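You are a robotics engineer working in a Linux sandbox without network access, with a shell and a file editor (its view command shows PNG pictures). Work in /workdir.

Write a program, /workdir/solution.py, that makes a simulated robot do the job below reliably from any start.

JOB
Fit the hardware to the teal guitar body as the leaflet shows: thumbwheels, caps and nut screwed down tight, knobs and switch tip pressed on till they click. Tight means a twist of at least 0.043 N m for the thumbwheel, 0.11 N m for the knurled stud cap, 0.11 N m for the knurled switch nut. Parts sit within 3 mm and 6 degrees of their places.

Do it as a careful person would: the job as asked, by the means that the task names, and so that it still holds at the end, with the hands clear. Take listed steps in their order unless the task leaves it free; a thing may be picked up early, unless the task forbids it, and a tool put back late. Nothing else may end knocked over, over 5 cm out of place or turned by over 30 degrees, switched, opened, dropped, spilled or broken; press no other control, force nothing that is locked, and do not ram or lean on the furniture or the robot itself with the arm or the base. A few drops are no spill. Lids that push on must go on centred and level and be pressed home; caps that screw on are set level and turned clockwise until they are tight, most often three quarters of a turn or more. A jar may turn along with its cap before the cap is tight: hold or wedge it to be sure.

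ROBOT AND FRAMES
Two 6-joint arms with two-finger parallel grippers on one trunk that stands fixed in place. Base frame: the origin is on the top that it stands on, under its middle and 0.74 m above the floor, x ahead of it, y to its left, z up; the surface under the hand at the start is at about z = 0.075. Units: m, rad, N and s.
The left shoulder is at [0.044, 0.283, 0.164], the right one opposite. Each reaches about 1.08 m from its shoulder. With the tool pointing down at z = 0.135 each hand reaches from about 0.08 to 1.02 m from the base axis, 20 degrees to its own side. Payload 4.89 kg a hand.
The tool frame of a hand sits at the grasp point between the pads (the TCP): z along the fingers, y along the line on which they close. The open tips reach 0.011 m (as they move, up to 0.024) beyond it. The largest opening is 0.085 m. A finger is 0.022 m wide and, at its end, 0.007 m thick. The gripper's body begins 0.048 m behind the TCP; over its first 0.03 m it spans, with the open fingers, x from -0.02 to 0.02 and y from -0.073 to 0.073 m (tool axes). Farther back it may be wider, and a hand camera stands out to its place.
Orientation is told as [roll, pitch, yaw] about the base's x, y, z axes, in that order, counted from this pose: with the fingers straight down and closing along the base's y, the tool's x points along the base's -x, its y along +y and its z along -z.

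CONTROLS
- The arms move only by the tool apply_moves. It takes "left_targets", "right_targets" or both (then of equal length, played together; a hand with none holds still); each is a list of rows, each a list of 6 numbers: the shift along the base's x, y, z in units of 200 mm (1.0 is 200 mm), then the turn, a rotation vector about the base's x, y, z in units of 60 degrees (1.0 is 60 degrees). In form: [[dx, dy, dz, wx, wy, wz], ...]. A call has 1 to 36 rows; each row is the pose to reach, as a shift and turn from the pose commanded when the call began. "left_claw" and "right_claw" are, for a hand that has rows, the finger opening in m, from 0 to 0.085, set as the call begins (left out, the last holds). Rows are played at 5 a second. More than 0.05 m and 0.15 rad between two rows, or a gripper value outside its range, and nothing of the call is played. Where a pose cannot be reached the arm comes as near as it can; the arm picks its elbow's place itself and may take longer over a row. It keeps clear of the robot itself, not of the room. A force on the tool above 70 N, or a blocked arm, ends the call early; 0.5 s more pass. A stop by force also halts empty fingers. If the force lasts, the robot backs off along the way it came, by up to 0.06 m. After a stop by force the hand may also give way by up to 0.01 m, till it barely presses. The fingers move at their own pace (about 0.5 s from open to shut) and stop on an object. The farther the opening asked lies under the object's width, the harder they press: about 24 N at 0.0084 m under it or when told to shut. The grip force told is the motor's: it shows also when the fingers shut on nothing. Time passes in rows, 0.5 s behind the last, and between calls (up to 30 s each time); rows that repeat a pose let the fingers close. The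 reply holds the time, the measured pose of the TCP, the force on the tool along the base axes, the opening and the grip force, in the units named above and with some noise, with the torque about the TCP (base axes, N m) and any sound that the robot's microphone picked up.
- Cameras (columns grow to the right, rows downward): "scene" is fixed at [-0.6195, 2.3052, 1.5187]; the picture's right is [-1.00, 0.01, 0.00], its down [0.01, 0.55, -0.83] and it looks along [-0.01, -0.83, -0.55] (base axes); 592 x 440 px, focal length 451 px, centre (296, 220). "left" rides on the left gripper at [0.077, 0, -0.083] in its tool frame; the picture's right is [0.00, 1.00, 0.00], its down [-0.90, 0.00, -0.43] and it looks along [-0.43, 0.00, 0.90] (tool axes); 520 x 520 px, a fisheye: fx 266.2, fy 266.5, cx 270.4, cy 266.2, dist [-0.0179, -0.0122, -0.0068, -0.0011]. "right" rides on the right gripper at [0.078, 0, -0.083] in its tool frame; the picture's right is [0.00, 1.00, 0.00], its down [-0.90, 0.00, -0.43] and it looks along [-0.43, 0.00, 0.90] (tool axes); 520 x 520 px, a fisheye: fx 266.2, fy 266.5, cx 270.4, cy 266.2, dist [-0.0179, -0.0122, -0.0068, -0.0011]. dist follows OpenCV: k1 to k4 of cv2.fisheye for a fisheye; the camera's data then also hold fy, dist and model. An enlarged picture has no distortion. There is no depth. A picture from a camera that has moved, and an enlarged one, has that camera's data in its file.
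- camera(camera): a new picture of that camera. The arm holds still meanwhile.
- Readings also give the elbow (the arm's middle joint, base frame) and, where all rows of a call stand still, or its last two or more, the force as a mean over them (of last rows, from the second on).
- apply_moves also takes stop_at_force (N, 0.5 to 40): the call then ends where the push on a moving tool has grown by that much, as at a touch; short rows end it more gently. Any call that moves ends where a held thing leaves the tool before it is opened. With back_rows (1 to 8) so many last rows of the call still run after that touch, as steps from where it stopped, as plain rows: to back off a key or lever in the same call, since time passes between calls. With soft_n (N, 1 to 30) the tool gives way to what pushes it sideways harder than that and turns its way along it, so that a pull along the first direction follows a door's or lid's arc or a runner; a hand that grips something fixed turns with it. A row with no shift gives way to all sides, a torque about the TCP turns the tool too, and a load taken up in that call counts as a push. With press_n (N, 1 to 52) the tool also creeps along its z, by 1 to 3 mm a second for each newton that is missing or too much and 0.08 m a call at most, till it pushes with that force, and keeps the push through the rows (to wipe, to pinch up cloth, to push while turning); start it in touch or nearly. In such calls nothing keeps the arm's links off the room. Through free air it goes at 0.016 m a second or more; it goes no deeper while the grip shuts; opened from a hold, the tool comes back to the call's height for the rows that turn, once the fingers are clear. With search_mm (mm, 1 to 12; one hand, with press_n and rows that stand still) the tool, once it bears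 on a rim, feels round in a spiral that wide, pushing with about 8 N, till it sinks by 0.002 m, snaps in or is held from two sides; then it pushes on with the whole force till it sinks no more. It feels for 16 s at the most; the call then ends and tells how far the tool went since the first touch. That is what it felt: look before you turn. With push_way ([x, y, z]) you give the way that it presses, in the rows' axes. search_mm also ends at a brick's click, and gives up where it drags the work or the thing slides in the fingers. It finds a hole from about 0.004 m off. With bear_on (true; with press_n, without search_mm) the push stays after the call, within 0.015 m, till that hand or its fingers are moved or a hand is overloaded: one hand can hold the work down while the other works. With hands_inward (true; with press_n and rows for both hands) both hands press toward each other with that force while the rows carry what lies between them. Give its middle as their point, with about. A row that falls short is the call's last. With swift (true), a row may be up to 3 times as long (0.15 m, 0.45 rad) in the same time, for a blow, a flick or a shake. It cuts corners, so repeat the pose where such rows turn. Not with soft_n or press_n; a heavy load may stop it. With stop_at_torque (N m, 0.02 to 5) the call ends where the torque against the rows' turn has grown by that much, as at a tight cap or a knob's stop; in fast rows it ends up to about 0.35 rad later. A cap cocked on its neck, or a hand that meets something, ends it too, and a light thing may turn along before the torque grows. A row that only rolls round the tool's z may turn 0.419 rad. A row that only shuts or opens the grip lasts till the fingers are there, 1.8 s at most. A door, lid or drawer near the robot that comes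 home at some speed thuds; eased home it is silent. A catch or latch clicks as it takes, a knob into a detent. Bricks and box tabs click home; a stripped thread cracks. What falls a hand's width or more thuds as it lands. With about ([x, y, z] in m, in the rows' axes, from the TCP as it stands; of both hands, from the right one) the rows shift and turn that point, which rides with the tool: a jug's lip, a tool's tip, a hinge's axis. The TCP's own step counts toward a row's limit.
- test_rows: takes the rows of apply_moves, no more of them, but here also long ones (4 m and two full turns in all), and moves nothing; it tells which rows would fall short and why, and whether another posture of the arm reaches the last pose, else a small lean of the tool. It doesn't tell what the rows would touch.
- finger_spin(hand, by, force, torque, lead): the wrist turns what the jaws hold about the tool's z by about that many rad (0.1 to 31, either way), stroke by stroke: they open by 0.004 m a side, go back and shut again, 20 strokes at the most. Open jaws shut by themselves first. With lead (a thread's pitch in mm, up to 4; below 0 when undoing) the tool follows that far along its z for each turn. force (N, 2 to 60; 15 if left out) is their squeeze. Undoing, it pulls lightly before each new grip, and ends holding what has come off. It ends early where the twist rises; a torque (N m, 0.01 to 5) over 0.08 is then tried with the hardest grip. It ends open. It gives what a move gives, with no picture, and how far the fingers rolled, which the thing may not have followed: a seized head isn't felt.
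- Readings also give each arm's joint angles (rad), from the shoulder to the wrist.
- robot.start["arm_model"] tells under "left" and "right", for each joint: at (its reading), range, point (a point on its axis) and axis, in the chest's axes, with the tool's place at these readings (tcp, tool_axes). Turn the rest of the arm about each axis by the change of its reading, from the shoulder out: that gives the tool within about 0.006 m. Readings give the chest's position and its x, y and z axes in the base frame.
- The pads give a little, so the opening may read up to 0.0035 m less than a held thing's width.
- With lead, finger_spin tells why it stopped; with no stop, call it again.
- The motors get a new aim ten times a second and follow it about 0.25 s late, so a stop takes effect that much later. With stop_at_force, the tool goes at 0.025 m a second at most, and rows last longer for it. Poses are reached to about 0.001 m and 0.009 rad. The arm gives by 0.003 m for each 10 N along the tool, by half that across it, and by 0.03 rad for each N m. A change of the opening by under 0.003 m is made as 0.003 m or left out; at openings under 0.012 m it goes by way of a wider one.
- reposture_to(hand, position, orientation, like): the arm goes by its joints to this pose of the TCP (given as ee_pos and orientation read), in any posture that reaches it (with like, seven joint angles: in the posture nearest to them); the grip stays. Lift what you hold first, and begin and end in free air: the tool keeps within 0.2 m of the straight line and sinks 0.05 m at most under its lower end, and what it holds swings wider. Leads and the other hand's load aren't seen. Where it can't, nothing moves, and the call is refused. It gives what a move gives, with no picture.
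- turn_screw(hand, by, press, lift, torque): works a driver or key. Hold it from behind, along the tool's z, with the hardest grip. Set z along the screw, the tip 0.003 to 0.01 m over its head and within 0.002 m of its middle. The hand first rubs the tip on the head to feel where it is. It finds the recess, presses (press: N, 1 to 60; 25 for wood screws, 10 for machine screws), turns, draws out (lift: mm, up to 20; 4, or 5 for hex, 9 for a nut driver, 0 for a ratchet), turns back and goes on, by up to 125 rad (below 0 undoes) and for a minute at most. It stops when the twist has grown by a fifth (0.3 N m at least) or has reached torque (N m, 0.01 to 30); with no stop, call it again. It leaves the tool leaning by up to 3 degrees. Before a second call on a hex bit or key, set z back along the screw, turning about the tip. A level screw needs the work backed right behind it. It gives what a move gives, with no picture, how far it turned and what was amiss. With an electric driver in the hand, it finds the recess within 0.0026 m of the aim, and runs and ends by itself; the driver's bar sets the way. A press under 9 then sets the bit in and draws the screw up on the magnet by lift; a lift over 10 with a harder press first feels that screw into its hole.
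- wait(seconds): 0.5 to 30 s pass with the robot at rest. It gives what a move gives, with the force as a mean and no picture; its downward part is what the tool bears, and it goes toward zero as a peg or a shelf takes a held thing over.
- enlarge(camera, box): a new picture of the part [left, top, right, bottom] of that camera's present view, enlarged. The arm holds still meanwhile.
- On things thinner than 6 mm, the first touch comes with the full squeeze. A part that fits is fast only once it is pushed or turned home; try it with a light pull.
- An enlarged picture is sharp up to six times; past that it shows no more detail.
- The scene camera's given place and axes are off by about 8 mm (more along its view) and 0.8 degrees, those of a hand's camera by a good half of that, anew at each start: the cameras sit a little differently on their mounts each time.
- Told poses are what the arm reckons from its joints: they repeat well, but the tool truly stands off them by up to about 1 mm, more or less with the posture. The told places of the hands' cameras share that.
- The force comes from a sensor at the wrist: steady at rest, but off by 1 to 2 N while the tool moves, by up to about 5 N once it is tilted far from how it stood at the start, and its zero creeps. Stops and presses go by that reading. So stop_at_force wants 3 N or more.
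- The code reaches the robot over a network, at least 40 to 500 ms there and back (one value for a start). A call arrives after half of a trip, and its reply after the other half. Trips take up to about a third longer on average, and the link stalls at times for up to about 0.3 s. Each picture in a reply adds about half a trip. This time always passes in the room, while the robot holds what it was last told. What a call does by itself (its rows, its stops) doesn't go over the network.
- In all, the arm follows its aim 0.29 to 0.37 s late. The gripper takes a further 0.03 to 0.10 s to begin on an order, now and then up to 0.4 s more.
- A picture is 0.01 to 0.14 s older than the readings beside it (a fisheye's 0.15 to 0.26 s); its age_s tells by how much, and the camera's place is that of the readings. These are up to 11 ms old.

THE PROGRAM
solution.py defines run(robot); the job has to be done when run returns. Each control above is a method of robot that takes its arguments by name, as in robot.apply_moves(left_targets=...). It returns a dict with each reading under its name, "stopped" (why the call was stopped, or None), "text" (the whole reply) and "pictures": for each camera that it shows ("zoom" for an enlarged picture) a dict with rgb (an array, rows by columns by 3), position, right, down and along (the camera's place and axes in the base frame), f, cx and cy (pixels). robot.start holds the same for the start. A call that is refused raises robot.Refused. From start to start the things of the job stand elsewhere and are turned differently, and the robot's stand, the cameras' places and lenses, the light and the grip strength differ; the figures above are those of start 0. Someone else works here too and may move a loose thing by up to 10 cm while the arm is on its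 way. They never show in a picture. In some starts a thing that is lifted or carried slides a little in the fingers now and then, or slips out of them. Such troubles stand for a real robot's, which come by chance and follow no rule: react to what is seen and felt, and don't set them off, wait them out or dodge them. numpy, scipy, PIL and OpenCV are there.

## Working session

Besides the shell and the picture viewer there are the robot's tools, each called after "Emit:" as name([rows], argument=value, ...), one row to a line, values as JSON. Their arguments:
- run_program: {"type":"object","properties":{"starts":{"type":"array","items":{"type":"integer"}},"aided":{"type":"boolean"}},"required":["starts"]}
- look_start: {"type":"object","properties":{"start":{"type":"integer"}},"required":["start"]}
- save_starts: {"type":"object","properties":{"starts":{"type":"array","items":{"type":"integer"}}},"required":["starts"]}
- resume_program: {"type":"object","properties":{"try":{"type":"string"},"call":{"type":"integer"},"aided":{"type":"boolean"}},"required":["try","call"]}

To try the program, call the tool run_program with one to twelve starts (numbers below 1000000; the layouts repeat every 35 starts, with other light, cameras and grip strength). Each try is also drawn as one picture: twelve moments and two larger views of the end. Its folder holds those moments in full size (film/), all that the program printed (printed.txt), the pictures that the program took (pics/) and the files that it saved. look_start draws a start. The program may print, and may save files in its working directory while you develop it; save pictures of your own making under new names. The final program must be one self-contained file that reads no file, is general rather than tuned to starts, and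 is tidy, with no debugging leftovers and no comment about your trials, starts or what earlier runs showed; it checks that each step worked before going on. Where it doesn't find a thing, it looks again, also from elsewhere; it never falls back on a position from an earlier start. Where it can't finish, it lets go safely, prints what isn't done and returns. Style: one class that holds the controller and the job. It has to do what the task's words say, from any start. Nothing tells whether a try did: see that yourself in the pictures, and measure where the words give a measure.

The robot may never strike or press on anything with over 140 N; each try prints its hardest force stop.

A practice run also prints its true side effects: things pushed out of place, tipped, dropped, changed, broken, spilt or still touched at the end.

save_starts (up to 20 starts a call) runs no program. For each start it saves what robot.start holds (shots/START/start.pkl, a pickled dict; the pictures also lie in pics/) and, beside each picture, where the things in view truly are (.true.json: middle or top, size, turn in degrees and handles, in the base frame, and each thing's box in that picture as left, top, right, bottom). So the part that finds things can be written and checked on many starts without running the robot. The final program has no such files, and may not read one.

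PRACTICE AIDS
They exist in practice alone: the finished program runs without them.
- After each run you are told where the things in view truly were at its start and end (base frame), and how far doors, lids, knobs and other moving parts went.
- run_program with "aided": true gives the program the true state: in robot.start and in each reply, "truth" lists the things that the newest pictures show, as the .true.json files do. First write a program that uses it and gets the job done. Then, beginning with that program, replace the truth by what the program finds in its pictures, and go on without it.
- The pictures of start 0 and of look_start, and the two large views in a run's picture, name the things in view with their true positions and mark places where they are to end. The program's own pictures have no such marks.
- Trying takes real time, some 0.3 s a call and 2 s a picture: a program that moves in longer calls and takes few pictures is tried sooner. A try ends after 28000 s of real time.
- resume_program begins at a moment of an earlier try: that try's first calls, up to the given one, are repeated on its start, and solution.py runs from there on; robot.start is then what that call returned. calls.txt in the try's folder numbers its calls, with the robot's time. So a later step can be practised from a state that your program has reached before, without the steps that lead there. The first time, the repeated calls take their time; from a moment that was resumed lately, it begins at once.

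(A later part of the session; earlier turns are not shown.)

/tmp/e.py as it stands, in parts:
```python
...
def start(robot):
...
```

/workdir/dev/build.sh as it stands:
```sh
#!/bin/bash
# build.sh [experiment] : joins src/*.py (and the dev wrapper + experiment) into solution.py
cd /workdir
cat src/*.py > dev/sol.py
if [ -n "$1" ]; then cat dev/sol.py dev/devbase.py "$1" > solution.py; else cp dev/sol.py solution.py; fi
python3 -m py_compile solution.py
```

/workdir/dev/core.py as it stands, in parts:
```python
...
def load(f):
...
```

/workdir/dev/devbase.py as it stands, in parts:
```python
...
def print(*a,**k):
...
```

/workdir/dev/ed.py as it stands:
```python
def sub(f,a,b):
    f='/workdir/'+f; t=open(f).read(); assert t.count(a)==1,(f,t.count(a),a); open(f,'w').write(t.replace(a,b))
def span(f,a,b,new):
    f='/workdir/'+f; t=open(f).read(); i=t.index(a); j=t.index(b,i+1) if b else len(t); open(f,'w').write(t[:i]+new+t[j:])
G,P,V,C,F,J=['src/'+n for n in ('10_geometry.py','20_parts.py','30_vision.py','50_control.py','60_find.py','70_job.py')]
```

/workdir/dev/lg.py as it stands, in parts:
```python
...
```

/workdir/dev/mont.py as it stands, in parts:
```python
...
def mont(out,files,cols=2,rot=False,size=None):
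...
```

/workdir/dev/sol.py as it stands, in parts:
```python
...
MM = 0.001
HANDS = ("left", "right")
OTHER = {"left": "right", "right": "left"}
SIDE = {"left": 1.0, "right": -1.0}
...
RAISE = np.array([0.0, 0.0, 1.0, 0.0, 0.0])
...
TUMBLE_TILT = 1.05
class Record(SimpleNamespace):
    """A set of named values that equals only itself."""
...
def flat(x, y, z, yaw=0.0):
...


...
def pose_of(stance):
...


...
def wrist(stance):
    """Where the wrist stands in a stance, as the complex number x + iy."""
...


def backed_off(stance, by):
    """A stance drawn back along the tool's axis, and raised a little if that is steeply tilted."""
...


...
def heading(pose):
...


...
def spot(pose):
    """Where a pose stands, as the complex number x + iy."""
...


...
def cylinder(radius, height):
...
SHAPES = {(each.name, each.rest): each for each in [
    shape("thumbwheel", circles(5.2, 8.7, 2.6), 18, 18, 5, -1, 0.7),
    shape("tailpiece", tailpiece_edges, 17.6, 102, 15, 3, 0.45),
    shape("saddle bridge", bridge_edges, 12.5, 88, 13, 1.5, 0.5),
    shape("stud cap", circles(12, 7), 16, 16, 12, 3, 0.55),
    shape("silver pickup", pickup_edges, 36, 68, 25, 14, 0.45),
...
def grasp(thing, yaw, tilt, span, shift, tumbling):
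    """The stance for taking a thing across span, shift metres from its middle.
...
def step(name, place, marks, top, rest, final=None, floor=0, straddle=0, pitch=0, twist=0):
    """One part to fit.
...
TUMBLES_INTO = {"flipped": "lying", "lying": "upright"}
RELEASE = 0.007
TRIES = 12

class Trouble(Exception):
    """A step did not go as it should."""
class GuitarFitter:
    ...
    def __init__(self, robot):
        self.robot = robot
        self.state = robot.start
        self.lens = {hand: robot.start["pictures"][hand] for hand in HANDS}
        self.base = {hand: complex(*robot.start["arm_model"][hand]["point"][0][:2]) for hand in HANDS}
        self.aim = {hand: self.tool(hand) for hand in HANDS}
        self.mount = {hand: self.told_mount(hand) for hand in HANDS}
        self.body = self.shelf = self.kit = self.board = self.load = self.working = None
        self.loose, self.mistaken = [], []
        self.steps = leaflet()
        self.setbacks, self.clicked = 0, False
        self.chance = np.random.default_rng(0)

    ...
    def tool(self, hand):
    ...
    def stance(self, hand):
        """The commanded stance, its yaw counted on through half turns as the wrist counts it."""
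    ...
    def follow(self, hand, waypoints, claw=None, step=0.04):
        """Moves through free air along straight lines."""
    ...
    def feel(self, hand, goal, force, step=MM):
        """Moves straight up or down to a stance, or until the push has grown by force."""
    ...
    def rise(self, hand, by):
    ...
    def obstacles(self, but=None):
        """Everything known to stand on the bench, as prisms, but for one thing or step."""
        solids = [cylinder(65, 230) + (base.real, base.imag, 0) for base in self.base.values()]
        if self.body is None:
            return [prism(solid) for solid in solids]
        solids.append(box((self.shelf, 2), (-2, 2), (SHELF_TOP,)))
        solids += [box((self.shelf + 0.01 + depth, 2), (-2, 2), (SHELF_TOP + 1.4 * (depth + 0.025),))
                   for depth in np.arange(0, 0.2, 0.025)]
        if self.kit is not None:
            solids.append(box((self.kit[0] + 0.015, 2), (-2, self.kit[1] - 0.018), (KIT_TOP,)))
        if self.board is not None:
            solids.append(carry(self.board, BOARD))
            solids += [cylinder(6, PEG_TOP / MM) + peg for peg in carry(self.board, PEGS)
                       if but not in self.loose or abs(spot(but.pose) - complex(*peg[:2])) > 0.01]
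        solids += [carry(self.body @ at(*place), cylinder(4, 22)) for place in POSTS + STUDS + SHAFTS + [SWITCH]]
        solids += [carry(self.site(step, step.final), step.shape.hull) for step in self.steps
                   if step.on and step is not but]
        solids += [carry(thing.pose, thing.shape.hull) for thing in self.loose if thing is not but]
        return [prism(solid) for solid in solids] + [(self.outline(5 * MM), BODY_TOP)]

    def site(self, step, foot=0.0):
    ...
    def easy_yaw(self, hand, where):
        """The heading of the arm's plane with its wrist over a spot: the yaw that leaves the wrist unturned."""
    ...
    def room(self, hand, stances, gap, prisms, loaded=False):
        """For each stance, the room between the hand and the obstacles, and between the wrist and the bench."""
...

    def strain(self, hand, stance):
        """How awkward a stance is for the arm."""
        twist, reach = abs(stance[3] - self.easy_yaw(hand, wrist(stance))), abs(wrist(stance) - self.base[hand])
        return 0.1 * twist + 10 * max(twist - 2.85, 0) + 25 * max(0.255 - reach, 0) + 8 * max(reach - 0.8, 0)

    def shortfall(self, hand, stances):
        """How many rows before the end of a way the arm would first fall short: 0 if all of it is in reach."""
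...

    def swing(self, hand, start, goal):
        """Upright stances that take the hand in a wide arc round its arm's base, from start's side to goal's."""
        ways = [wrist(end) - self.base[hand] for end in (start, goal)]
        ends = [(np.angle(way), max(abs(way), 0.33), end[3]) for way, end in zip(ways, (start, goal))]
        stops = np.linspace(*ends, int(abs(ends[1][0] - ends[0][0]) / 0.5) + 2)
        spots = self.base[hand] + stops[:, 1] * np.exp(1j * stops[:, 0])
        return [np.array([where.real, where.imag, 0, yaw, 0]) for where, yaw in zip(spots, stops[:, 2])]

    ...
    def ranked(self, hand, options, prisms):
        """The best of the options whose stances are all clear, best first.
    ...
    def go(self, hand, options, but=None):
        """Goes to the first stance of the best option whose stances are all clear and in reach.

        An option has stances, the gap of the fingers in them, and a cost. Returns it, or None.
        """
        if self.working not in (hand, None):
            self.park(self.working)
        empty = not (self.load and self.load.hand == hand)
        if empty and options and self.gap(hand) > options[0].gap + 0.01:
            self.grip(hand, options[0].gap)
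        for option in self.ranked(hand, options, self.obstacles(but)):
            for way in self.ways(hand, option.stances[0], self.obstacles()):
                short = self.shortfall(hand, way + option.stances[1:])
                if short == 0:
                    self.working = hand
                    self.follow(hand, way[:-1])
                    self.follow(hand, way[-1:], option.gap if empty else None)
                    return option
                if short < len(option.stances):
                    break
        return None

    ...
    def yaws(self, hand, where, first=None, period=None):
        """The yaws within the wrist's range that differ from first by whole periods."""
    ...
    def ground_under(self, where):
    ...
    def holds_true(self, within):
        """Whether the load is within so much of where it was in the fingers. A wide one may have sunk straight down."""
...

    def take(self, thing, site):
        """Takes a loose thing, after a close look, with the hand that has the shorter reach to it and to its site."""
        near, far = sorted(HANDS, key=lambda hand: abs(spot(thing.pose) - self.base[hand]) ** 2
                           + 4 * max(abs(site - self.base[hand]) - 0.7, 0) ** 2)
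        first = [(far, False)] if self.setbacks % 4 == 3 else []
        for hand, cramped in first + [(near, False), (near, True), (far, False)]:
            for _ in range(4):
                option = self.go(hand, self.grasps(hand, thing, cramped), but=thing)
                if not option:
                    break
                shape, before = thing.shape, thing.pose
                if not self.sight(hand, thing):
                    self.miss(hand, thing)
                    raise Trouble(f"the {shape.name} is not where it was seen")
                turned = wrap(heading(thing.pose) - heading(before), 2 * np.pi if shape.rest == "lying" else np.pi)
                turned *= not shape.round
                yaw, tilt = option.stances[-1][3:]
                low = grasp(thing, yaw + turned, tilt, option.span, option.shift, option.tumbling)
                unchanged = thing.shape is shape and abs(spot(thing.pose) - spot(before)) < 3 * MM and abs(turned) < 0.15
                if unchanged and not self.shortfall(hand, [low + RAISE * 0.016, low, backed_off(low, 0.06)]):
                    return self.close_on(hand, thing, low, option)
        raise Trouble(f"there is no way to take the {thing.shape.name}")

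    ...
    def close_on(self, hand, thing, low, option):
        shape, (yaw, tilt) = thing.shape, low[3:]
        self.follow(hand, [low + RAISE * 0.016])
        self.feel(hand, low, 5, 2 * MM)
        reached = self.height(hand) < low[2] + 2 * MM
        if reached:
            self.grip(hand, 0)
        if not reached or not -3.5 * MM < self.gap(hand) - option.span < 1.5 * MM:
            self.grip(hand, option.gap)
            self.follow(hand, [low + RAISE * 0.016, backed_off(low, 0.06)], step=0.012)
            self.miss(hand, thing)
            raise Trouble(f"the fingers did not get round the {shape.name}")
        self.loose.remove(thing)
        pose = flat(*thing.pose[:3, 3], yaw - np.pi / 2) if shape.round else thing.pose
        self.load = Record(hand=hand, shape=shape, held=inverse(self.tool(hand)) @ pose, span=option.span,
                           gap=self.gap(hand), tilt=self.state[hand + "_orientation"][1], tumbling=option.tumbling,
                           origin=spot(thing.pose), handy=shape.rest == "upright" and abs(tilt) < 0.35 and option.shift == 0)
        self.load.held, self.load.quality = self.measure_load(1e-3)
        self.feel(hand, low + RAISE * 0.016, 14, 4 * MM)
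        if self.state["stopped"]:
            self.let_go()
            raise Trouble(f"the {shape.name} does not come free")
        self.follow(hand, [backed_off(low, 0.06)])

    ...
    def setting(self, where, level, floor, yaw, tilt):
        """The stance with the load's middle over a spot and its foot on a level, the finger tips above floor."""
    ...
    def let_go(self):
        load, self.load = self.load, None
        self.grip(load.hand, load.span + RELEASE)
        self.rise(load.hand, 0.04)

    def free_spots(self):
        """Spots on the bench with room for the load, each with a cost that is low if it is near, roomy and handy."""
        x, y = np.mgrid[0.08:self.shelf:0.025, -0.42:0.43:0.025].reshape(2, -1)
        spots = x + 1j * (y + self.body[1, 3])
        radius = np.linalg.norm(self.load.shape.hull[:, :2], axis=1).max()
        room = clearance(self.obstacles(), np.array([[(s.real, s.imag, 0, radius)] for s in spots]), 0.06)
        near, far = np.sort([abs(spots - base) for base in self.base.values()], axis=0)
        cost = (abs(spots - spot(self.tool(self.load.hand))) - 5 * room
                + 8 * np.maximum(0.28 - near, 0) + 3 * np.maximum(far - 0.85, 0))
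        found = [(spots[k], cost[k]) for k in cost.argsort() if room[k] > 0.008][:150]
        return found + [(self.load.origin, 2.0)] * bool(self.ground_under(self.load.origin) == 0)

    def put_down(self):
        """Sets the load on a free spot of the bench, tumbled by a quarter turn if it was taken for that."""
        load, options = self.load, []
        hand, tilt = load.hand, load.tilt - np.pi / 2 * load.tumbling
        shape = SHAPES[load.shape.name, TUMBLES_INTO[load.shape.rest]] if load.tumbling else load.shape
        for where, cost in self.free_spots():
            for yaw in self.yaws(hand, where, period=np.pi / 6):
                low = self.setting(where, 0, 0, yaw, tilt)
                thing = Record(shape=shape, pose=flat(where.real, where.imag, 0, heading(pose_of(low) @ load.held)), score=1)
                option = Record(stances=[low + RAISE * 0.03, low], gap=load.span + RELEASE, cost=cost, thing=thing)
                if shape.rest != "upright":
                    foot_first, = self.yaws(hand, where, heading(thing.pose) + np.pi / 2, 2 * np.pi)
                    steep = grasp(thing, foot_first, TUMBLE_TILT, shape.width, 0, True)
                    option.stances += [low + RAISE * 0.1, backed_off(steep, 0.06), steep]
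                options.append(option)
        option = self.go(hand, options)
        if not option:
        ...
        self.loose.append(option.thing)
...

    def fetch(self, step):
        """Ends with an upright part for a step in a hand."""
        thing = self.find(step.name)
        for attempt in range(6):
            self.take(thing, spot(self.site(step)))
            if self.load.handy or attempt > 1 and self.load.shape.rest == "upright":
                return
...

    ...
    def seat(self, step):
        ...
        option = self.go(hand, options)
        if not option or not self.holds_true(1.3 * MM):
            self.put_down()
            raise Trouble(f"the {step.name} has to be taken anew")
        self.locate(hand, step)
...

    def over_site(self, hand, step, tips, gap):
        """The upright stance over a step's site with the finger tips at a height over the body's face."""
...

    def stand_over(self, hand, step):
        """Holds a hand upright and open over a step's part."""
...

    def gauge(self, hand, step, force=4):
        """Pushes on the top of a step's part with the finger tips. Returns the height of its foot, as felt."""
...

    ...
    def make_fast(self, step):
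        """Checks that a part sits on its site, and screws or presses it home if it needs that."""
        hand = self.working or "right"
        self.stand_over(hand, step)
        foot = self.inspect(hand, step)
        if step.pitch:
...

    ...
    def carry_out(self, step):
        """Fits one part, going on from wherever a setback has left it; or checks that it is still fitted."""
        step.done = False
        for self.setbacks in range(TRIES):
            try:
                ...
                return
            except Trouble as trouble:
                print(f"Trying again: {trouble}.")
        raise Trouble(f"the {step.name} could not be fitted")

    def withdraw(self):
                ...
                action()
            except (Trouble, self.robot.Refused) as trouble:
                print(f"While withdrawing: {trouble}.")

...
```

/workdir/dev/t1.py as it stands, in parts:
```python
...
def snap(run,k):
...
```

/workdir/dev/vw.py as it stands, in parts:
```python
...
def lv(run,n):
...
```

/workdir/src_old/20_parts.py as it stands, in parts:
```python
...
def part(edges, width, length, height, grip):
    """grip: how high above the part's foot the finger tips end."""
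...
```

```bash
cd /workdir; for r in 7 15 1 5; do echo "#### $r"; python3 dev/lg.py 020_start$r 12,13 tip | grep -E "gauge|heard|\{26|\{38|>>>|press_n|\{4\}.* gap (9|10|24|25)" | cut -c1-230; done; for r in 1 5; do python3 dev/lg.py 020_start$r 6,7,8,9 ring | grep -E "held|LOST|>>>|site" | cut -c1-120 | awk '{print}' | grep -E "site|d \[[^]]* -?[1-9]\.[0-9]\]"; done
```

```text
#### 7
 {4} goal [532.3 -89.9 86.6] c316 t478 [532.5 -89.7 91.5] F [0.1, -0.5, 0.2] gap 9.5 g34 | STOP 7 (right)
 {'press_n': 28, 'search_mm': 3, 'push_way': [0, 0, -1]} goal [532.3 -89.9 91.5] c317 t482 [532.4 -89.8 82.9] F [-0.5, -0.7, 1.4] gap 9.5 g34 | the right tool went since the first touch: [0.0, -0.0002, -0.0062]
 gauge switch tip 4N foot 12.4c
 {4} goal [359.8 79.5 72.4] c343 t525 [360.2 79.6 82.1] F [-0.1, -0.3, -0.1] gap 24.0 g34 | STOP 9 (right)
 {'press_n': 28, 'search_mm': 3, 'push_way': [0, 0, -1]} goal [359.8 79.5 82.1] c344 t532 [359.8 79.7 72.3] F [0.7, 0.1, 1.6] gap 24.0 g34 | the right tool went since the first touch: [-0.0006, -0.0006, -0.0011
 gauge gold knob 4N foot 2.6c
#### 15
 {4} goal [432.5 -40 86.5] c1011 t1045 [432.6 -40 89.9] F [0.4, -0.4, 0.8] gap 9.6 g22 | STOP 10 (right)
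 {'press_n': 28, 'search_mm': 3, 'push_way': [0, 0, -1]} goal [432.5 -40 89.9] c1012 t1052 [432.9 -39.4 74.6] F [1.2, -0.2, 2.3] gap 9.6 g22 | the right tool went since the first touch: [0.0004, 0.0003, -0.0148
 gauge switch tip 4N foot 12.7c
 {4} goal [259.8 129.2 72.3] c1038 t1101 [259.9 129.5 73.8] F [-0.1, -0.2, 3.2] gap 24.7 g22 | 
 {'press_n': 28, 'search_mm': 3, 'push_way': [0, 0, -1]} goal [259.8 129.2 72.3] c1039 t1109 [260.3 129.7 66.2] F [0.7, -0.8, 2.7] gap 24.4 g21 | the right tool went since the first touch: [0.0004, -0.0001, -0.
 gauge gold knob 4N foot 3.0c
#### 1
 {4} goal [531.3 -89.9 86.7] c281 t433 [531.8 -90.1 90.4] F [1.2, -0.4, 1.6] gap 9.9 g41 | STOP 9 (right)
 {'press_n': 28, 'search_mm': 3, 'push_way': [0, 0, -1]} goal [531.3 -89.9 90.4] c282 t437 [531.6 -90 83.2] F [1.0, 0.0, 2.9] gap 9.9 g40 | the right tool went since the first touch: [0.0, 0.0, -0.0063] heard: 
 gauge switch tip 4N foot 12.7c
 {4} goal [359.3 79.6 72.1] c308 t479 [359.9 79.7 73.8] F [0.3, 0.1, 1.4] gap 24.9 g40 | STOP 18 (right)
 {'press_n': 28, 'search_mm': 3, 'push_way': [0, 0, -1]} goal [359.3 79.6 73.8] c309 t486 [358.6 78.9 72.4] F [0.9, 0.3, 1.5] gap 24.9 g41 | the right tool went since the first touch: [-0.0012, -0.0009, -0.0011
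 gauge gold knob 4N foot 2.9c
#### 5
 {4} goal [481. -139.8 86.3] c279 t475 [481.3 -140 91.2] F [1.2, -0.1, -0.1] gap 10.0 g45 | STOP 8 (right)
 {'press_n': 28, 'search_mm': 3, 'push_way': [0, 0, -1]} goal [481. -139.8 91.2] c280 t479 [481.1 -139.8 82.5] F [1.1, 0.2, 1.6] gap 10.0 g45 | the right tool went since the first touch: [-0.0002, -0.0001, -0.0
 gauge switch tip 4N foot 12.0c
 {4} goal [309.4 30 73.1] c306 t525 [309.6 30.1 73.8] F [0.2, 0.6, 2.0] gap 24.8 g45 | 
 {'press_n': 28, 'search_mm': 3, 'push_way': [0, 0, -1]} goal [309.4 30 73.1] c307 t533 [308.8 31. 72.6] F [-0.5, 0.4, 1.3] gap 24.8 g45 | the right tool went since the first touch: [-0.0008, 0.0008, -0.0011] h
 gauge gold knob 4N foot 2.5c
 site v26 [449.9 65.9 42.] r[0 0 -89.9] d [-0.4 -0.4] coarse [-0.4 -0.4] q0.74
 site v31 [449.8 -27.9 42.] r[0 0 -89.9] d [-0.2 0.2] coarse [-0.2 0.2] q0.64
 site v36 [450.6 65.6 42.] r[0 0 -89.6] d [0.9 -0.5] coarse [0.9 -0.5] q0.83
 site v41 [450.5 -27.8 42.] r[0 0 -89.7] d [-0.7 0.6] coarse [-0.7 0.6] q0.82
 site v24 [400 15.5 42.] r[0 0 -90.1] d [0 -0.] coarse [0 -0.] q1.00
 site v29 [399.8 -78.4 42.] r[0 0 -90.1] d [0 0.1] coarse [0 0.1] q0.96
 site v34 [400.7 15.3 42.] r[0 0 -90.2] d [0.7 -0.3] coarse [0.7 -0.3] q1.00
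 site v39 [399.6 -78.3 42.] r[0 0 -89.9] d [-0.8 0.4] coarse [-0.8 0.4] q0.84
```

```bash
cd /workdir && python3 dev/lg.py 020_start15 2,3,15 zzz | grep -v "^ *\[\]" | cut -c1-330 | head -64; grep -n "out of reach" runs/020_start15/log.txt | cut -c1-520
```

```text
== STEP 2 tailpiece call 109
 go left [183.8 525.3 28.2] y1.43 t0.75 gap 30 room 30.0 tests 4 ["left hand would fall short: row 5, 6 (row 5: the arm would meet the robot's body; short by 0.006 m and 0.0 rad; no clear posture reaches the la
 sight v27 tailpiece upright True [184.6 516.2 0.] r[0 0 170.2] d [2.1 -0.3] q ['0.94']
 {5} goal [186.2 525. 28.2] c122 t220 [186.5 524.8 27.8] F [0.0, -0.4, 0.2] gap 29.1 g0 | 
 shut goal [186.2 525. 28.2] c123 t222 [186.6 524.9 27.9] F [0.1, -0.3, 0.3] gap 17.9 g22 | 
 held v28 [-12.5 0.3 26.4] d [-0.1 0 0.] r[0 0 -0.4] q0.90
 {14} goal [186.2 525. 44.2] c125 t225 [186. 525.3 43.8] F [0.4, -0.1, -1.5] gap 17.9 g22 | 
 put_down
 go left [84.2 113.2 27.9] y-1.04 t0.75 gap 25 room 30.0 tests 1 
 {3.5} goal [84.2 113.2 25.9] c132 t247 [83.7 113.3 28.] F [0.3, -2.3, 2.8] gap 17.9 g22 | STOP 16 (left)
 go left [80 121. 27.2] y-1.05 t0.00 gap 30 room 30.0 tests 1 
 sight v29 tailpiece upright True [79.2 121.2 0.] r[0 0 30.] d [-0.8 0.2] q ['1.00']
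 {5} goal [79.2 121.2 27.2] c141 t264 [78.9 121.1 27.3] F [0.1, 0.2, 0.6] gap 29.6 g0 | 
 shut goal [79.2 121.2 27.2] c142 t265 [78.9 121.1 27.4] F [0.1, -0.1, 0.9] gap 17.9 g21 | 
 held v30 [-0.6 0.2 27.3] d [-0.2 -0.5 0.1] r[-0.1 0 -0.1] q0.89
 {14} goal [79.2 121.2 43.2] c144 t268 [78.4 121.5 43.2] F [0.2, -0.2, -0.9] gap 17.9 g22 | 
 put_down
 go left [79.6 121.4 27.4] y-1.04 t0.00 gap 25 room 30.0 tests 1 
 {3.5} goal [79.6 121.4 25.4] c150 t281 [79.2 122.1 27.3] F [-0.1, 0.3, 1.6] gap 17.9 g22 | STOP 16 (left)
== STEP 3 saddle bridge call 152
 goal [44.5 255.8 100.] c181 t301 [60.1 194.8 100.1] F [1.2, -2.4, 1.6] gap 24.4 g0 | left hand out of reach, approached as far as the arm can: row 12 (row 12: the arm would meet the robot's body; short by 0.01
>>> again the left arm did not get where it was sent
 goal [32.7 253.7 100.] c231 t322 [60.1 194.7 100.] F [1.3, -2.4, 1.5] gap 24.4 g0 | left hand out of reach, approached as far as the arm can: row 1 (row 1: the arm would meet the robot's body; short by 0.008 m
>>> again the left arm did not get where it was sent
 goal [44.5 255.8 100.] c249 t330 [60.1 194.7 100.] F [1.2, -2.3, 1.5] gap 24.4 g0 | left hand out of reach, approached as far as the arm can: row 1 (row 1: the arm would meet the robot's body; short by 0.008 m
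>>> again the left arm did not get where it was sent
 go right NONE tests 301 ['right hand would fall short: row 2, 3, 4, 5 (row 2: the arm would meet the other arm; short by 0.122 m and 0.017 rad; no clear posture reaches the last pose from here; it does with th
 go left [99.6 265.5 20.5] y-2.97 t1.20 gap 24 room 20.3 tests 22 ["left hand would fall short: row 4, 5 (row 4: the arm would meet the robot's body; short by 0.032 m and 0.0 rad; no clear posture reaches the l
 sight v31 saddle bridge upright True [132.7 270.6 0.] r[0 0 100.8] d [3.2 -0.2] q ['0.99']
 go left [102.9 264.9 20.5] y-2.95 t1.20 gap 24 room 18.2 tests 22 ["left hand would fall short: row 3, 4, 5, 6, 7, 8 (row 3: the arm would meet the robot's body; short by 0.031 m and 0.716 rad; no clear postur
 sight v32 saddle bridge upright True [132.7 270.5 0.] r[0 0 100.8] d [0 -0.1] q ['0.99']
 {5} goal [102.9 264.8 20.5] c608 t540 [102.6 265.8 20.6] F [2.2, -3.1, 2.3] gap 23.9 g0 | 
 shut goal [102.9 264.8 20.5] c609 t541 [102.6 265.8 20.6] F [2.1, -3.2, 2.3] gap 13.3 g22 | 
 held v33 [-8.3 0 35.6] d [0.8 0.2 0.1] q0.87
 {14} goal [102.9 264.8 36.5] c611 t544 [103. 265.4 36.8] F [2.3, -3.3, 1.4] gap 13.3 g22 | 
 put_down
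 go left [371.9 400.2 20.6] y1.84 t1.20 gap 20 room 7.2 tests 187 ["left hand would fall short: row 2, 3, 4, 5, 6 (row 2: the arm would meet the robot's body; short by 0.02 m and 0.157 rad; another posture of t
 {3.5} goal [371.9 400.2 18.6] c804 t648 [371.5 401.3 27.4] F [0.5, -1.2, -0.6] gap 12.7 g22 | STOP 8 (left)
 go right [380 371. 25.7] y1.84 t0.00 gap 24 room 26.3 tests 2 
 sight v34 saddle bridge upright True [380.8 373.8 0.] r[0 0 9.1] d [0.8 2.8] q ['0.94']
 {5} goal [380.8 373.8 25.7] c817 t677 [380.7 373.4 25.2] F [0.1, 0.0, 0.8] gap 24.4 g0 | 
 shut goal [380.8 373.8 25.7] c818 t679 [380.7 373.4 25.3] F [-0.1, 0.3, 0.1] gap 13.3 g22 | 
 held v35 [-0.4 -0.2 25.2] d [0 -0.1 0.1] r[0 0 -0.1] q0.79
 {14} goal [380.8 373.8 41.7] c820 t682 [380.6 373.6 41.3] F [0.4, -0.3, -0.7] gap 13.3 g22 | 
 put_down
 go right [154.7 20.9 25.2] y1.06 t0.00 gap 20 room 28.1 tests 1 
 {3.5} goal [154.7 20.9 23.2] c826 t697 [154.4 20.9 25.4] F [0.2, 0.3, 0.8] gap 12.7 g21 | STOP 15 (right)
== STEP 15 black knob call 1077 t1187
 go right [185.5 -226.3 29.1] y0.31 t0.15 gap 37 room 26.1 tests 1 
 sight v72 black knob upright True [184. -227.3 0.] d [1.3 -0.1] q ['0.82']
 {5} goal [186.7 -226.4 29.1] c1084 t1200 [186.7 -226.9 29.6] F [0.1, 0.8, 0.7] gap 36.9 g0 | 
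 shut goal [186.7 -226.4 29.1] c1085 t1202 [186.7 -226.9 29.6] F [0.0, 0.7, 1.0] gap 24.4 g22 | 
 held v73 [-2.1 0 29.7] d [0.4 0.3 -0.] q0.79
 {14} goal [186.7 -226.4 45.1] c1087 t1205 [186.7 -226.6 45.3] F [0.5, 0.3, 0.0] gap 24.4 g22 | 
 go right [256.2 225.7 76.5] y0.14 t0.15 gap 32 room 11.9 tests 12 ['right hand would fall short: row 2, 3, 4, 5 (row 2: the arm would meet the other arm; short by 0.05 m and 0.07 rad; no clear posture reaches 
 held v74 [-2.2 0 29.7] d [0 0.1 -0.] q0.80
 site v75 [253.7 224.7 42.] r[0 0 -89.7] d [-0.1 -0.7] coarse [-0.1 -0.7] q0.74
 {4} goal [256.1 225. 74.5] c1106 t1226 [256.5 225. 76.1] F [-0.4, 0.2, 3.9] gap 24.4 g22 | 
 {'press_n': 28, 'search_mm': 3, 'push_way': [0, 0, -1]} goal [256.1 225. 74.5] c1107 t1233 [257.1 223.6 73.1] F [0.9, 1.0, -0.4] gap 24.4 g22 | right hand out of reach, approached as far as the arm can: row 3 
 go right NONE tests 55 ['right hand would fall short: row 2, 3, 4 (row 2: the arm would meet the other arm; short by 0.003 m and 0.768 rad; no clear posture reaches the last pose from here; it does with the to
>>> Trying again: there is no way to the black knob.
 go right NONE tests 55 ['right hand would fall short: row 2, 3, 4 (row 2: the arm would meet the other arm; short by 0.003 m and 0.471 rad; no clear posture reaches the last pose from here; it does with the to
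>>> Trying again: there is no way to the black knob.
 go right NONE tests 55 ['right hand would fall short: row 4 (row 4: the arm would meet the other arm; short by 0.025 m and 0.017 rad; no clear posture reaches the last pose from here; it does with the tool tur
29:     goal [ 44.5 255.8 100. ] c181 t301 [ 60.1 194.8 100.1] [0.002, 0.648, -2.079] F [1.2, -2.4, 1.6] Tz 0.19 gap 24.4 g0 | left hand out of reach, approached as far as the arm can: row 12 (row 12: the arm would meet the robot's body; short by 0.01 m and 0.157 rad)
31:     goal [ 32.7 253.7 100. ] c231 t322 [ 60.1 194.7 100. ] [-0.007, 0.652, -2.093] F [1.3, -2.4, 1.5] Tz 0.18 gap 24.4 g0 | left hand out of reach, approached as far as the arm can: row 1 (row 1: the arm would meet the robot's body; short by 0.008 m and 0.122 rad)
33:     goal [ 44.5 255.8 100. ] c249 t330 [ 60.1 194.7 100. ] [-0.007, 0.652, -2.093] F [1.2, -2.3, 1.5] Tz 0.16 gap 24.4 g0 | left hand out of reach, approached as far as the arm can: row 1 (row 1: the arm would meet the robot's body; short by 0.008 m and 0.122 rad)
195:    {'press_n': 28, 'search_mm': 3, 'push_way': [0, 0, -1]} goal [256.1 225.   74.5] c1107 t1233 [257.1 223.6  73.1] [0.022, 0.155, 0.136] F [0.9, 1.0, -0.4] Tz -0.04 gap 24.4 g22 | right hand out of reach, approached as far as the arm can: row 3 (row 3: the arm would meet the robot's body; short by 0.0 m and 0.0 rad) the right tool went since the first touch: [0.0005, -0.0015, -0.0029] heard: snap stopped in row 3 (right hand): it sank and bears again, or is held from two sides; the commanded pose is now the m
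```

```bash
cd /workdir && ls runs/020_start15/film runs/020_start5/film | head -40; python3 - <<'EOF'
import cv2,glob,sys,pickle,numpy as np
sys.path.insert(0,'dev')
from mont import mont
f=sorted(glob.glob('runs/020_start15/film/*'))
ims=[cv2.imread(x) for x in (f[0],f[-2],f[-1])]+[cv2.imread(sorted(glob.glob('runs/020_start5/film/*'))[-1])]
print([i.shape for i in ims])
ims=[cv2.resize(i,(780,580)) for i in ims]
mont('pics/m.png',ims,cols=2)
for s in (0,5,15,16):
    try:
        d=pickle.load(open(f'shots/{s}/start.pkl','rb')); print(s,np.round(d['arm_model']['left']['point'][:2],3).tolist(),np.round(d['arm_model']['right']['point'][0],3),d['chest position'])
    except Exception as e: print(s,e)
EOF
```

```text
runs/020_start15/film:
00_0s.png
01_45s.png
02_77s.png
03_141s.png
04_239s.png
05_365s.png
06_499s.png
07_722s.png
08_844s.png
09_1045s.png
10_1226s.png
11_1499s.png

runs/020_start5/film:
00_0s.png
01_37s.png
02_61s.png
03_108s.png
04_137s.png
05_197s.png
06_244s.png
07_336s.png
08_414s.png
09_570s.png
10_667s.png
11_776s.png
[(400, 640, 3), (400, 640, 3), (400, 640, 3), (400, 640, 3)]
0 [[0.06, 0.42, 0.0], [0.044, 0.283, 0.0]] [ 0.06 -0.42  0.  ] [0.0, -0.0002, 0.164]
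5 [[0.06, 0.42, 0.0], [0.029, 0.286, 0.0]] [ 0.06 -0.42  0.  ] [0.0001, 0.0001, 0.1639]
15 [[0.06, 0.42, 0.0], [0.048, 0.283, 0.0]] [ 0.06 -0.42  0.  ] [-0.0001, -0.0001, 0.1641]
16 [[0.06, 0.42, 0.0], [0.14, 0.308, 0.0]] [ 0.06 -0.42  0.  ] [0.0, 0.0001, 0.1641]
```

View /workdir/pics/m.png

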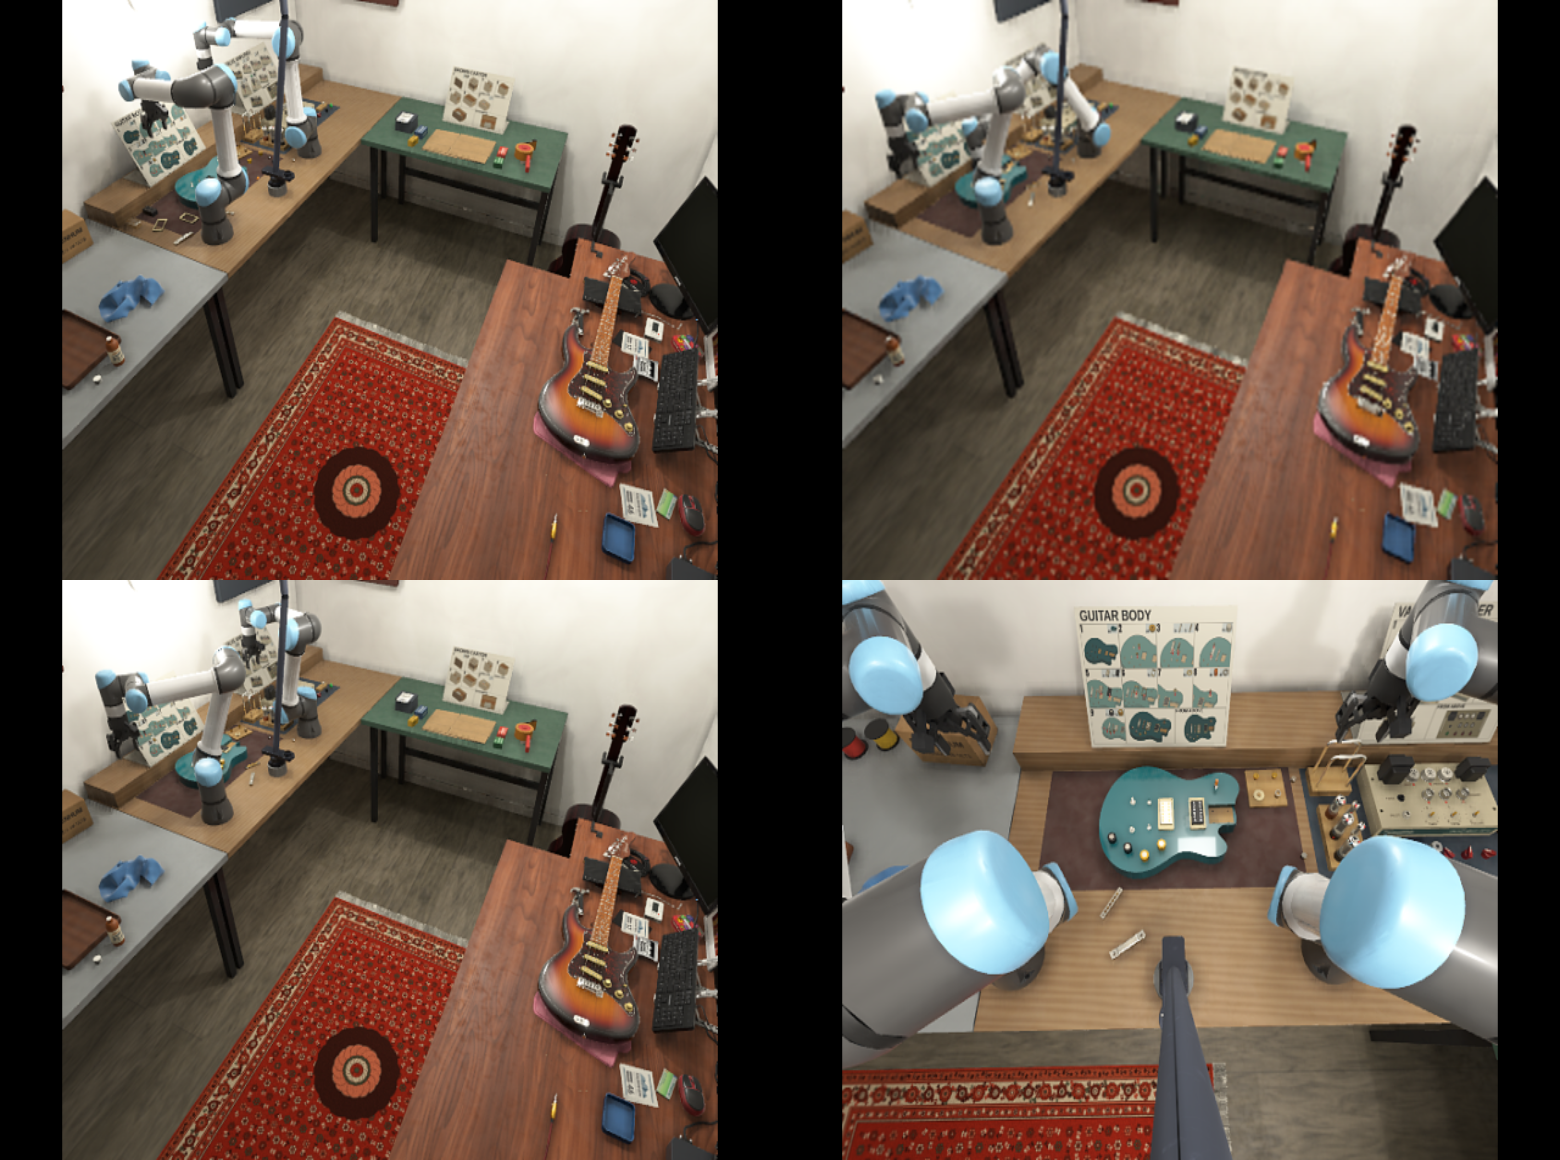

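```bash
cd /workdir/dev && cat > e1.py <<'EOF'
from ed import *
sub(C,'''        solids = [cylinder(65, 230) + (base.real, base.imag, 0) for base in self.base.values()]
''','''        solids = [MAST] + [cylinder(65, 230) + (base.real, base.imag, 0) for base in self.base.values()]
''')
sub(C,'RELEASE = 0.007\n','MAST = cylinder(45, 900)\nRELEASE = 0.007\n')
span(C,'    def strain(','    def swing(','''    def effort(self, hand, where):
        """How hard it is to have the wrist over a spot: near the arm's base, far off, or across past the mast."""
        reach, across = abs(where - self.base[hand]), -SIDE[hand] * self.easy_yaw(hand, where)
        return 25 * max(0.255 - reach, 0) + 8 * max(reach - 0.8, 0) + 8 * max(across - 0.92, 0) * (reach > 0.5)

    def strain(self, hand, stance):
        """How awkward a stance is for the arm."""
        twist = abs(stance[3] - self.easy_yaw(hand, wrist(stance)))
        return 0.1 * twist + 10 * max(twist - 2.85, 0) + self.effort(hand, wrist(stance))

    def legs_in_reach(self, hand, stances):
        """How many legs of a way through these stances the arm can go without falling short."""
        corners = np.array([self.stance(hand), *stances])
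        lengths = np.abs(np.diff(corners, axis=0) * (1, 1, 1, 0.25, 0.25)).max(axis=1)
        counts = 1 + (lengths / max(0.03, lengths.sum() / (36 - len(stances)))).astype(int)
        rows = [row for start, end, count in zip(corners, corners[1:], counts)
                for row in np.linspace(start, end, count + 1)[1:]]
        try:
            answer = self.robot.test_rows(**{hand + "_targets": self.rows(hand, rows)})["text"]
        except self.robot.Refused:
            return 0
        if "every row is in reach" in answer:
            return len(stances)
        short = re.search(r"row (\\d+)", answer)
        return int(np.searchsorted(np.cumsum(counts), int(short[1]))) if short else 0

''')
sub(C,'''                short = self.shortfall(hand, way + option.stances[1:])
                if short == 0:
''','''                beyond = self.legs_in_reach(hand, way + option.stances[1:]) - len(way)
                if beyond == len(option.stances) - 1:
''')
sub(C,'                if short < len(option.stances):\n','                if beyond >= 0:\n')
sub(C,'self.setbacks, self.clicked = 0, False','self.setbacks, self.able, self.clicked = 0, HANDS, False')
sub(J,'if unchanged and not self.shortfall(hand, [low + RAISE * 0.016, low, backed_off(low, 0.06)]):','if unchanged and self.legs_in_reach(hand, [low + RAISE * 0.016, low]) == 2:')
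span(J,'    def take(','            for _ in range(4):','''    def take(self, thing):
        """Takes a loose thing after a close look, if possible with a hand that is able to fit it."""
        where = spot(thing.pose)
        first, second = sorted(HANDS, key=lambda hand: abs(where - self.base[hand]) + (hand not in self.able)
                               + min(self.effort(hand, where), 2) * (abs(where - self.base[hand]) > 0.3))
        for hand, cramped in ((first, False), (first, True), (second, False), (second, True)):
''')
sub(J,'''        near, far = np.sort([abs(spots - base) for base in self.base.values()], axis=0)
        cost = (abs(spots - spot(self.tool(self.load.hand))) - 5 * room
                + 8 * np.maximum(0.28 - near, 0) + 3 * np.maximum(far - 0.85, 0))
        found = [(spots[k], cost[k]) for k in cost.argsort() if room[k] > 0.008][:150]
        return found + [(self.load.origin, 2.0)] * bool(self.ground_under(self.load.origin) == 0)
''','''        near = np.min([abs(spots - base) for base in (0, *self.base.values())], axis=0)
        effort = np.min([[self.effort(hand, where) for where in spots] for hand in self.able], axis=0)
        cost = abs(spots - spot(self.tool(self.load.hand))) - 5 * room + 6 * np.maximum(0.28 - near, 0) + effort
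        return [(spots[k], cost[k]) for k in cost.argsort() if room[k] > 0.008][:150]
''')
span(J,'    def put_down(','    def fetch(','''    def settings(self, where, level, cost):
        """The ways to set the load on a spot, tumbled by a quarter turn if it was taken for that."""
        load = self.load
        shape = SHAPES[load.shape.name, TUMBLES_INTO[load.shape.rest]] if load.tumbling else load.shape
        for yaw in self.yaws(load.hand, where, load.yaw, np.pi / 6):
            low = self.setting(where, level, level, yaw, load.tilt - np.pi / 2 * load.tumbling)
            thing = Record(shape=shape, pose=flat(where.real, where.imag, level, heading(pose_of(low) @ load.held)), score=1)
            stances = [backed_off(low, 0.05), low + RAISE * 0.016, low]
            if shape.rest != "upright":
                foot_first, = self.yaws(load.hand, where, heading(thing.pose) + np.pi / 2, 2 * np.pi)
                steep = grasp(thing, foot_first, TUMBLE_TILT, shape.width, 0, True)
                stances += [low + RAISE * 0.1, backed_off(steep, 0.06), steep]
            yield Record(stances=stances, gap=load.span + RELEASE, cost=cost, thing=thing)

    def put_down(self):
        """Sets the load on a free spot of the bench, or else back where it was taken."""
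        hand, origin = self.load.hand, self.load.origin
        options = [option for where, cost in self.free_spots() for option in self.settings(where, 0, cost)]
        option = self.go(hand, options) or self.go(hand, list(self.settings(spot(origin), origin[2, 3], 0)))
        if not option:
            raise Trouble(f"there is no room to put the {self.load.shape.name} down")
        self.follow(hand, option.stances[1:2])
        self.feel(hand, option.stances[2] - RAISE * 2 * MM, 3.5)
        self.loose.append(option.thing)
        self.let_go()

''')
sub(J,'origin=spot(thing.pose), handy=','origin=thing.pose, yaw=yaw, handy=')
sub(J,'''        self.rise(load.hand, 0.04)
''','''        stance = self.stance(load.hand)
        self.follow(load.hand, [stance + RAISE * 0.016, backed_off(stance, 0.045)], step=0.012)
''')
sub(J,'''        """Ends with an upright part for a step in a hand."""''','''        """Ends with an upright part for a step in a hand that is able to fit it."""''')
sub(J,'''            self.take(thing, spot(self.site(step)))
            if self.load.handy or attempt > 1 and self.load.shape.rest == "upright":''','''            self.take(thing)
            if self.load.handy and self.load.hand in self.able or attempt > 2 and self.load.shape.rest == "upright":''')
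sub(J,'''        if not option or not self.holds_true(1.3 * MM):
''','''        if not option or not self.holds_true(1.3 * MM):
            self.able = self.able if option else [OTHER[hand]]
''')
span(J,'    def stand_over(','    def gauge(','''    def stand_over(self, step):
        """Holds a hand upright and open over a step's part. Returns that hand."""
        shape, where = step.shape, spot(self.site(step))
        for hand in sorted(HANDS, key=lambda hand: (hand not in self.able, hand != self.working)):
            options = []
            for yaw in self.yaws(hand, where, *() if shape.round else (heading(self.body) + np.pi / 2, np.pi)):
                stances = [np.r_[self.over_site(hand, step, tips, shape.width)[:3], yaw, 0]
                           for tips in (0.045, step.rest + shape.height)]
                options.append(Record(stances=stances, gap=shape.width + RELEASE, cost=0.1 * abs(yaw - self.stance(hand)[3])))
            if self.go(hand, options, but=step):
                return hand
        raise Trouble(f"there is no way to the {step.name}")

''')
sub(J,'''        hand = self.working or "right"
        self.stand_over(hand, step)
''','''        hand = self.stand_over(step)
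''')
sub(J,'''        step.done = False
''','''        efforts = {hand: self.effort(hand, spot(self.site(step))) for hand in HANDS}
        self.able = [hand for hand in HANDS if efforts[hand] < min(efforts.values()) + 0.3]
        step.done = False
''')
sub(J,'''            except Trouble as trouble:
                print(f"Trying again''','''            except (Trouble, self.robot.Refused) as trouble:
                print(f"Trying again''')
EOF
python3 e1.py && cd .. && dev/build.sh dev/none.py && cd dev && python3 -c "
from t1 import *
g=snap('019_start5',12); s=SHAPES['switch tip','lying']
v=lv('019_start5',142)
g.load=Record(hand='right',shape=s,held=v.held,quality=1.0,span=.01,tumbling=True,tilt=1.05,yaw=.99,origin=flat(.4,-.35,0)); g.tool=lambda h:v.tool
t0=time.time(); sp=g.free_spots(); print(len(sp),sp[:3],time.time()-t0)
o=[x for w,c in sp for x in g.settings(w,0,c)]; print(len(o),time.time()-t0)
r=g.ranked('right',o,g.obstacles()); print(len(r),r[0].stances,time.time()-t0)
print(g.ranked('right',[],g.obstacles()))
"
```

```text
150 [(np.complex128(0.38000000000000006-0.305826789477762j), np.float64(-0.12515325621210185)), (np.complex128(0.405-0.305826789477762j), np.float64(-0.10244835097231053)), (np.complex128(0.405-0.405826789477762j), np.float64(-0.09564000184334978))] 0.010543346405029297
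1800 0.1290271282196045
100 [array([ 0.35, -0.28,  0.08, -0.58, -0.52]), array([ 0.37, -0.3 ,  0.04, -0.58, -0.52]), array([ 0.37, -0.3 ,  0.03, -0.58, -0.52])] 2.619450807571411
[]
```

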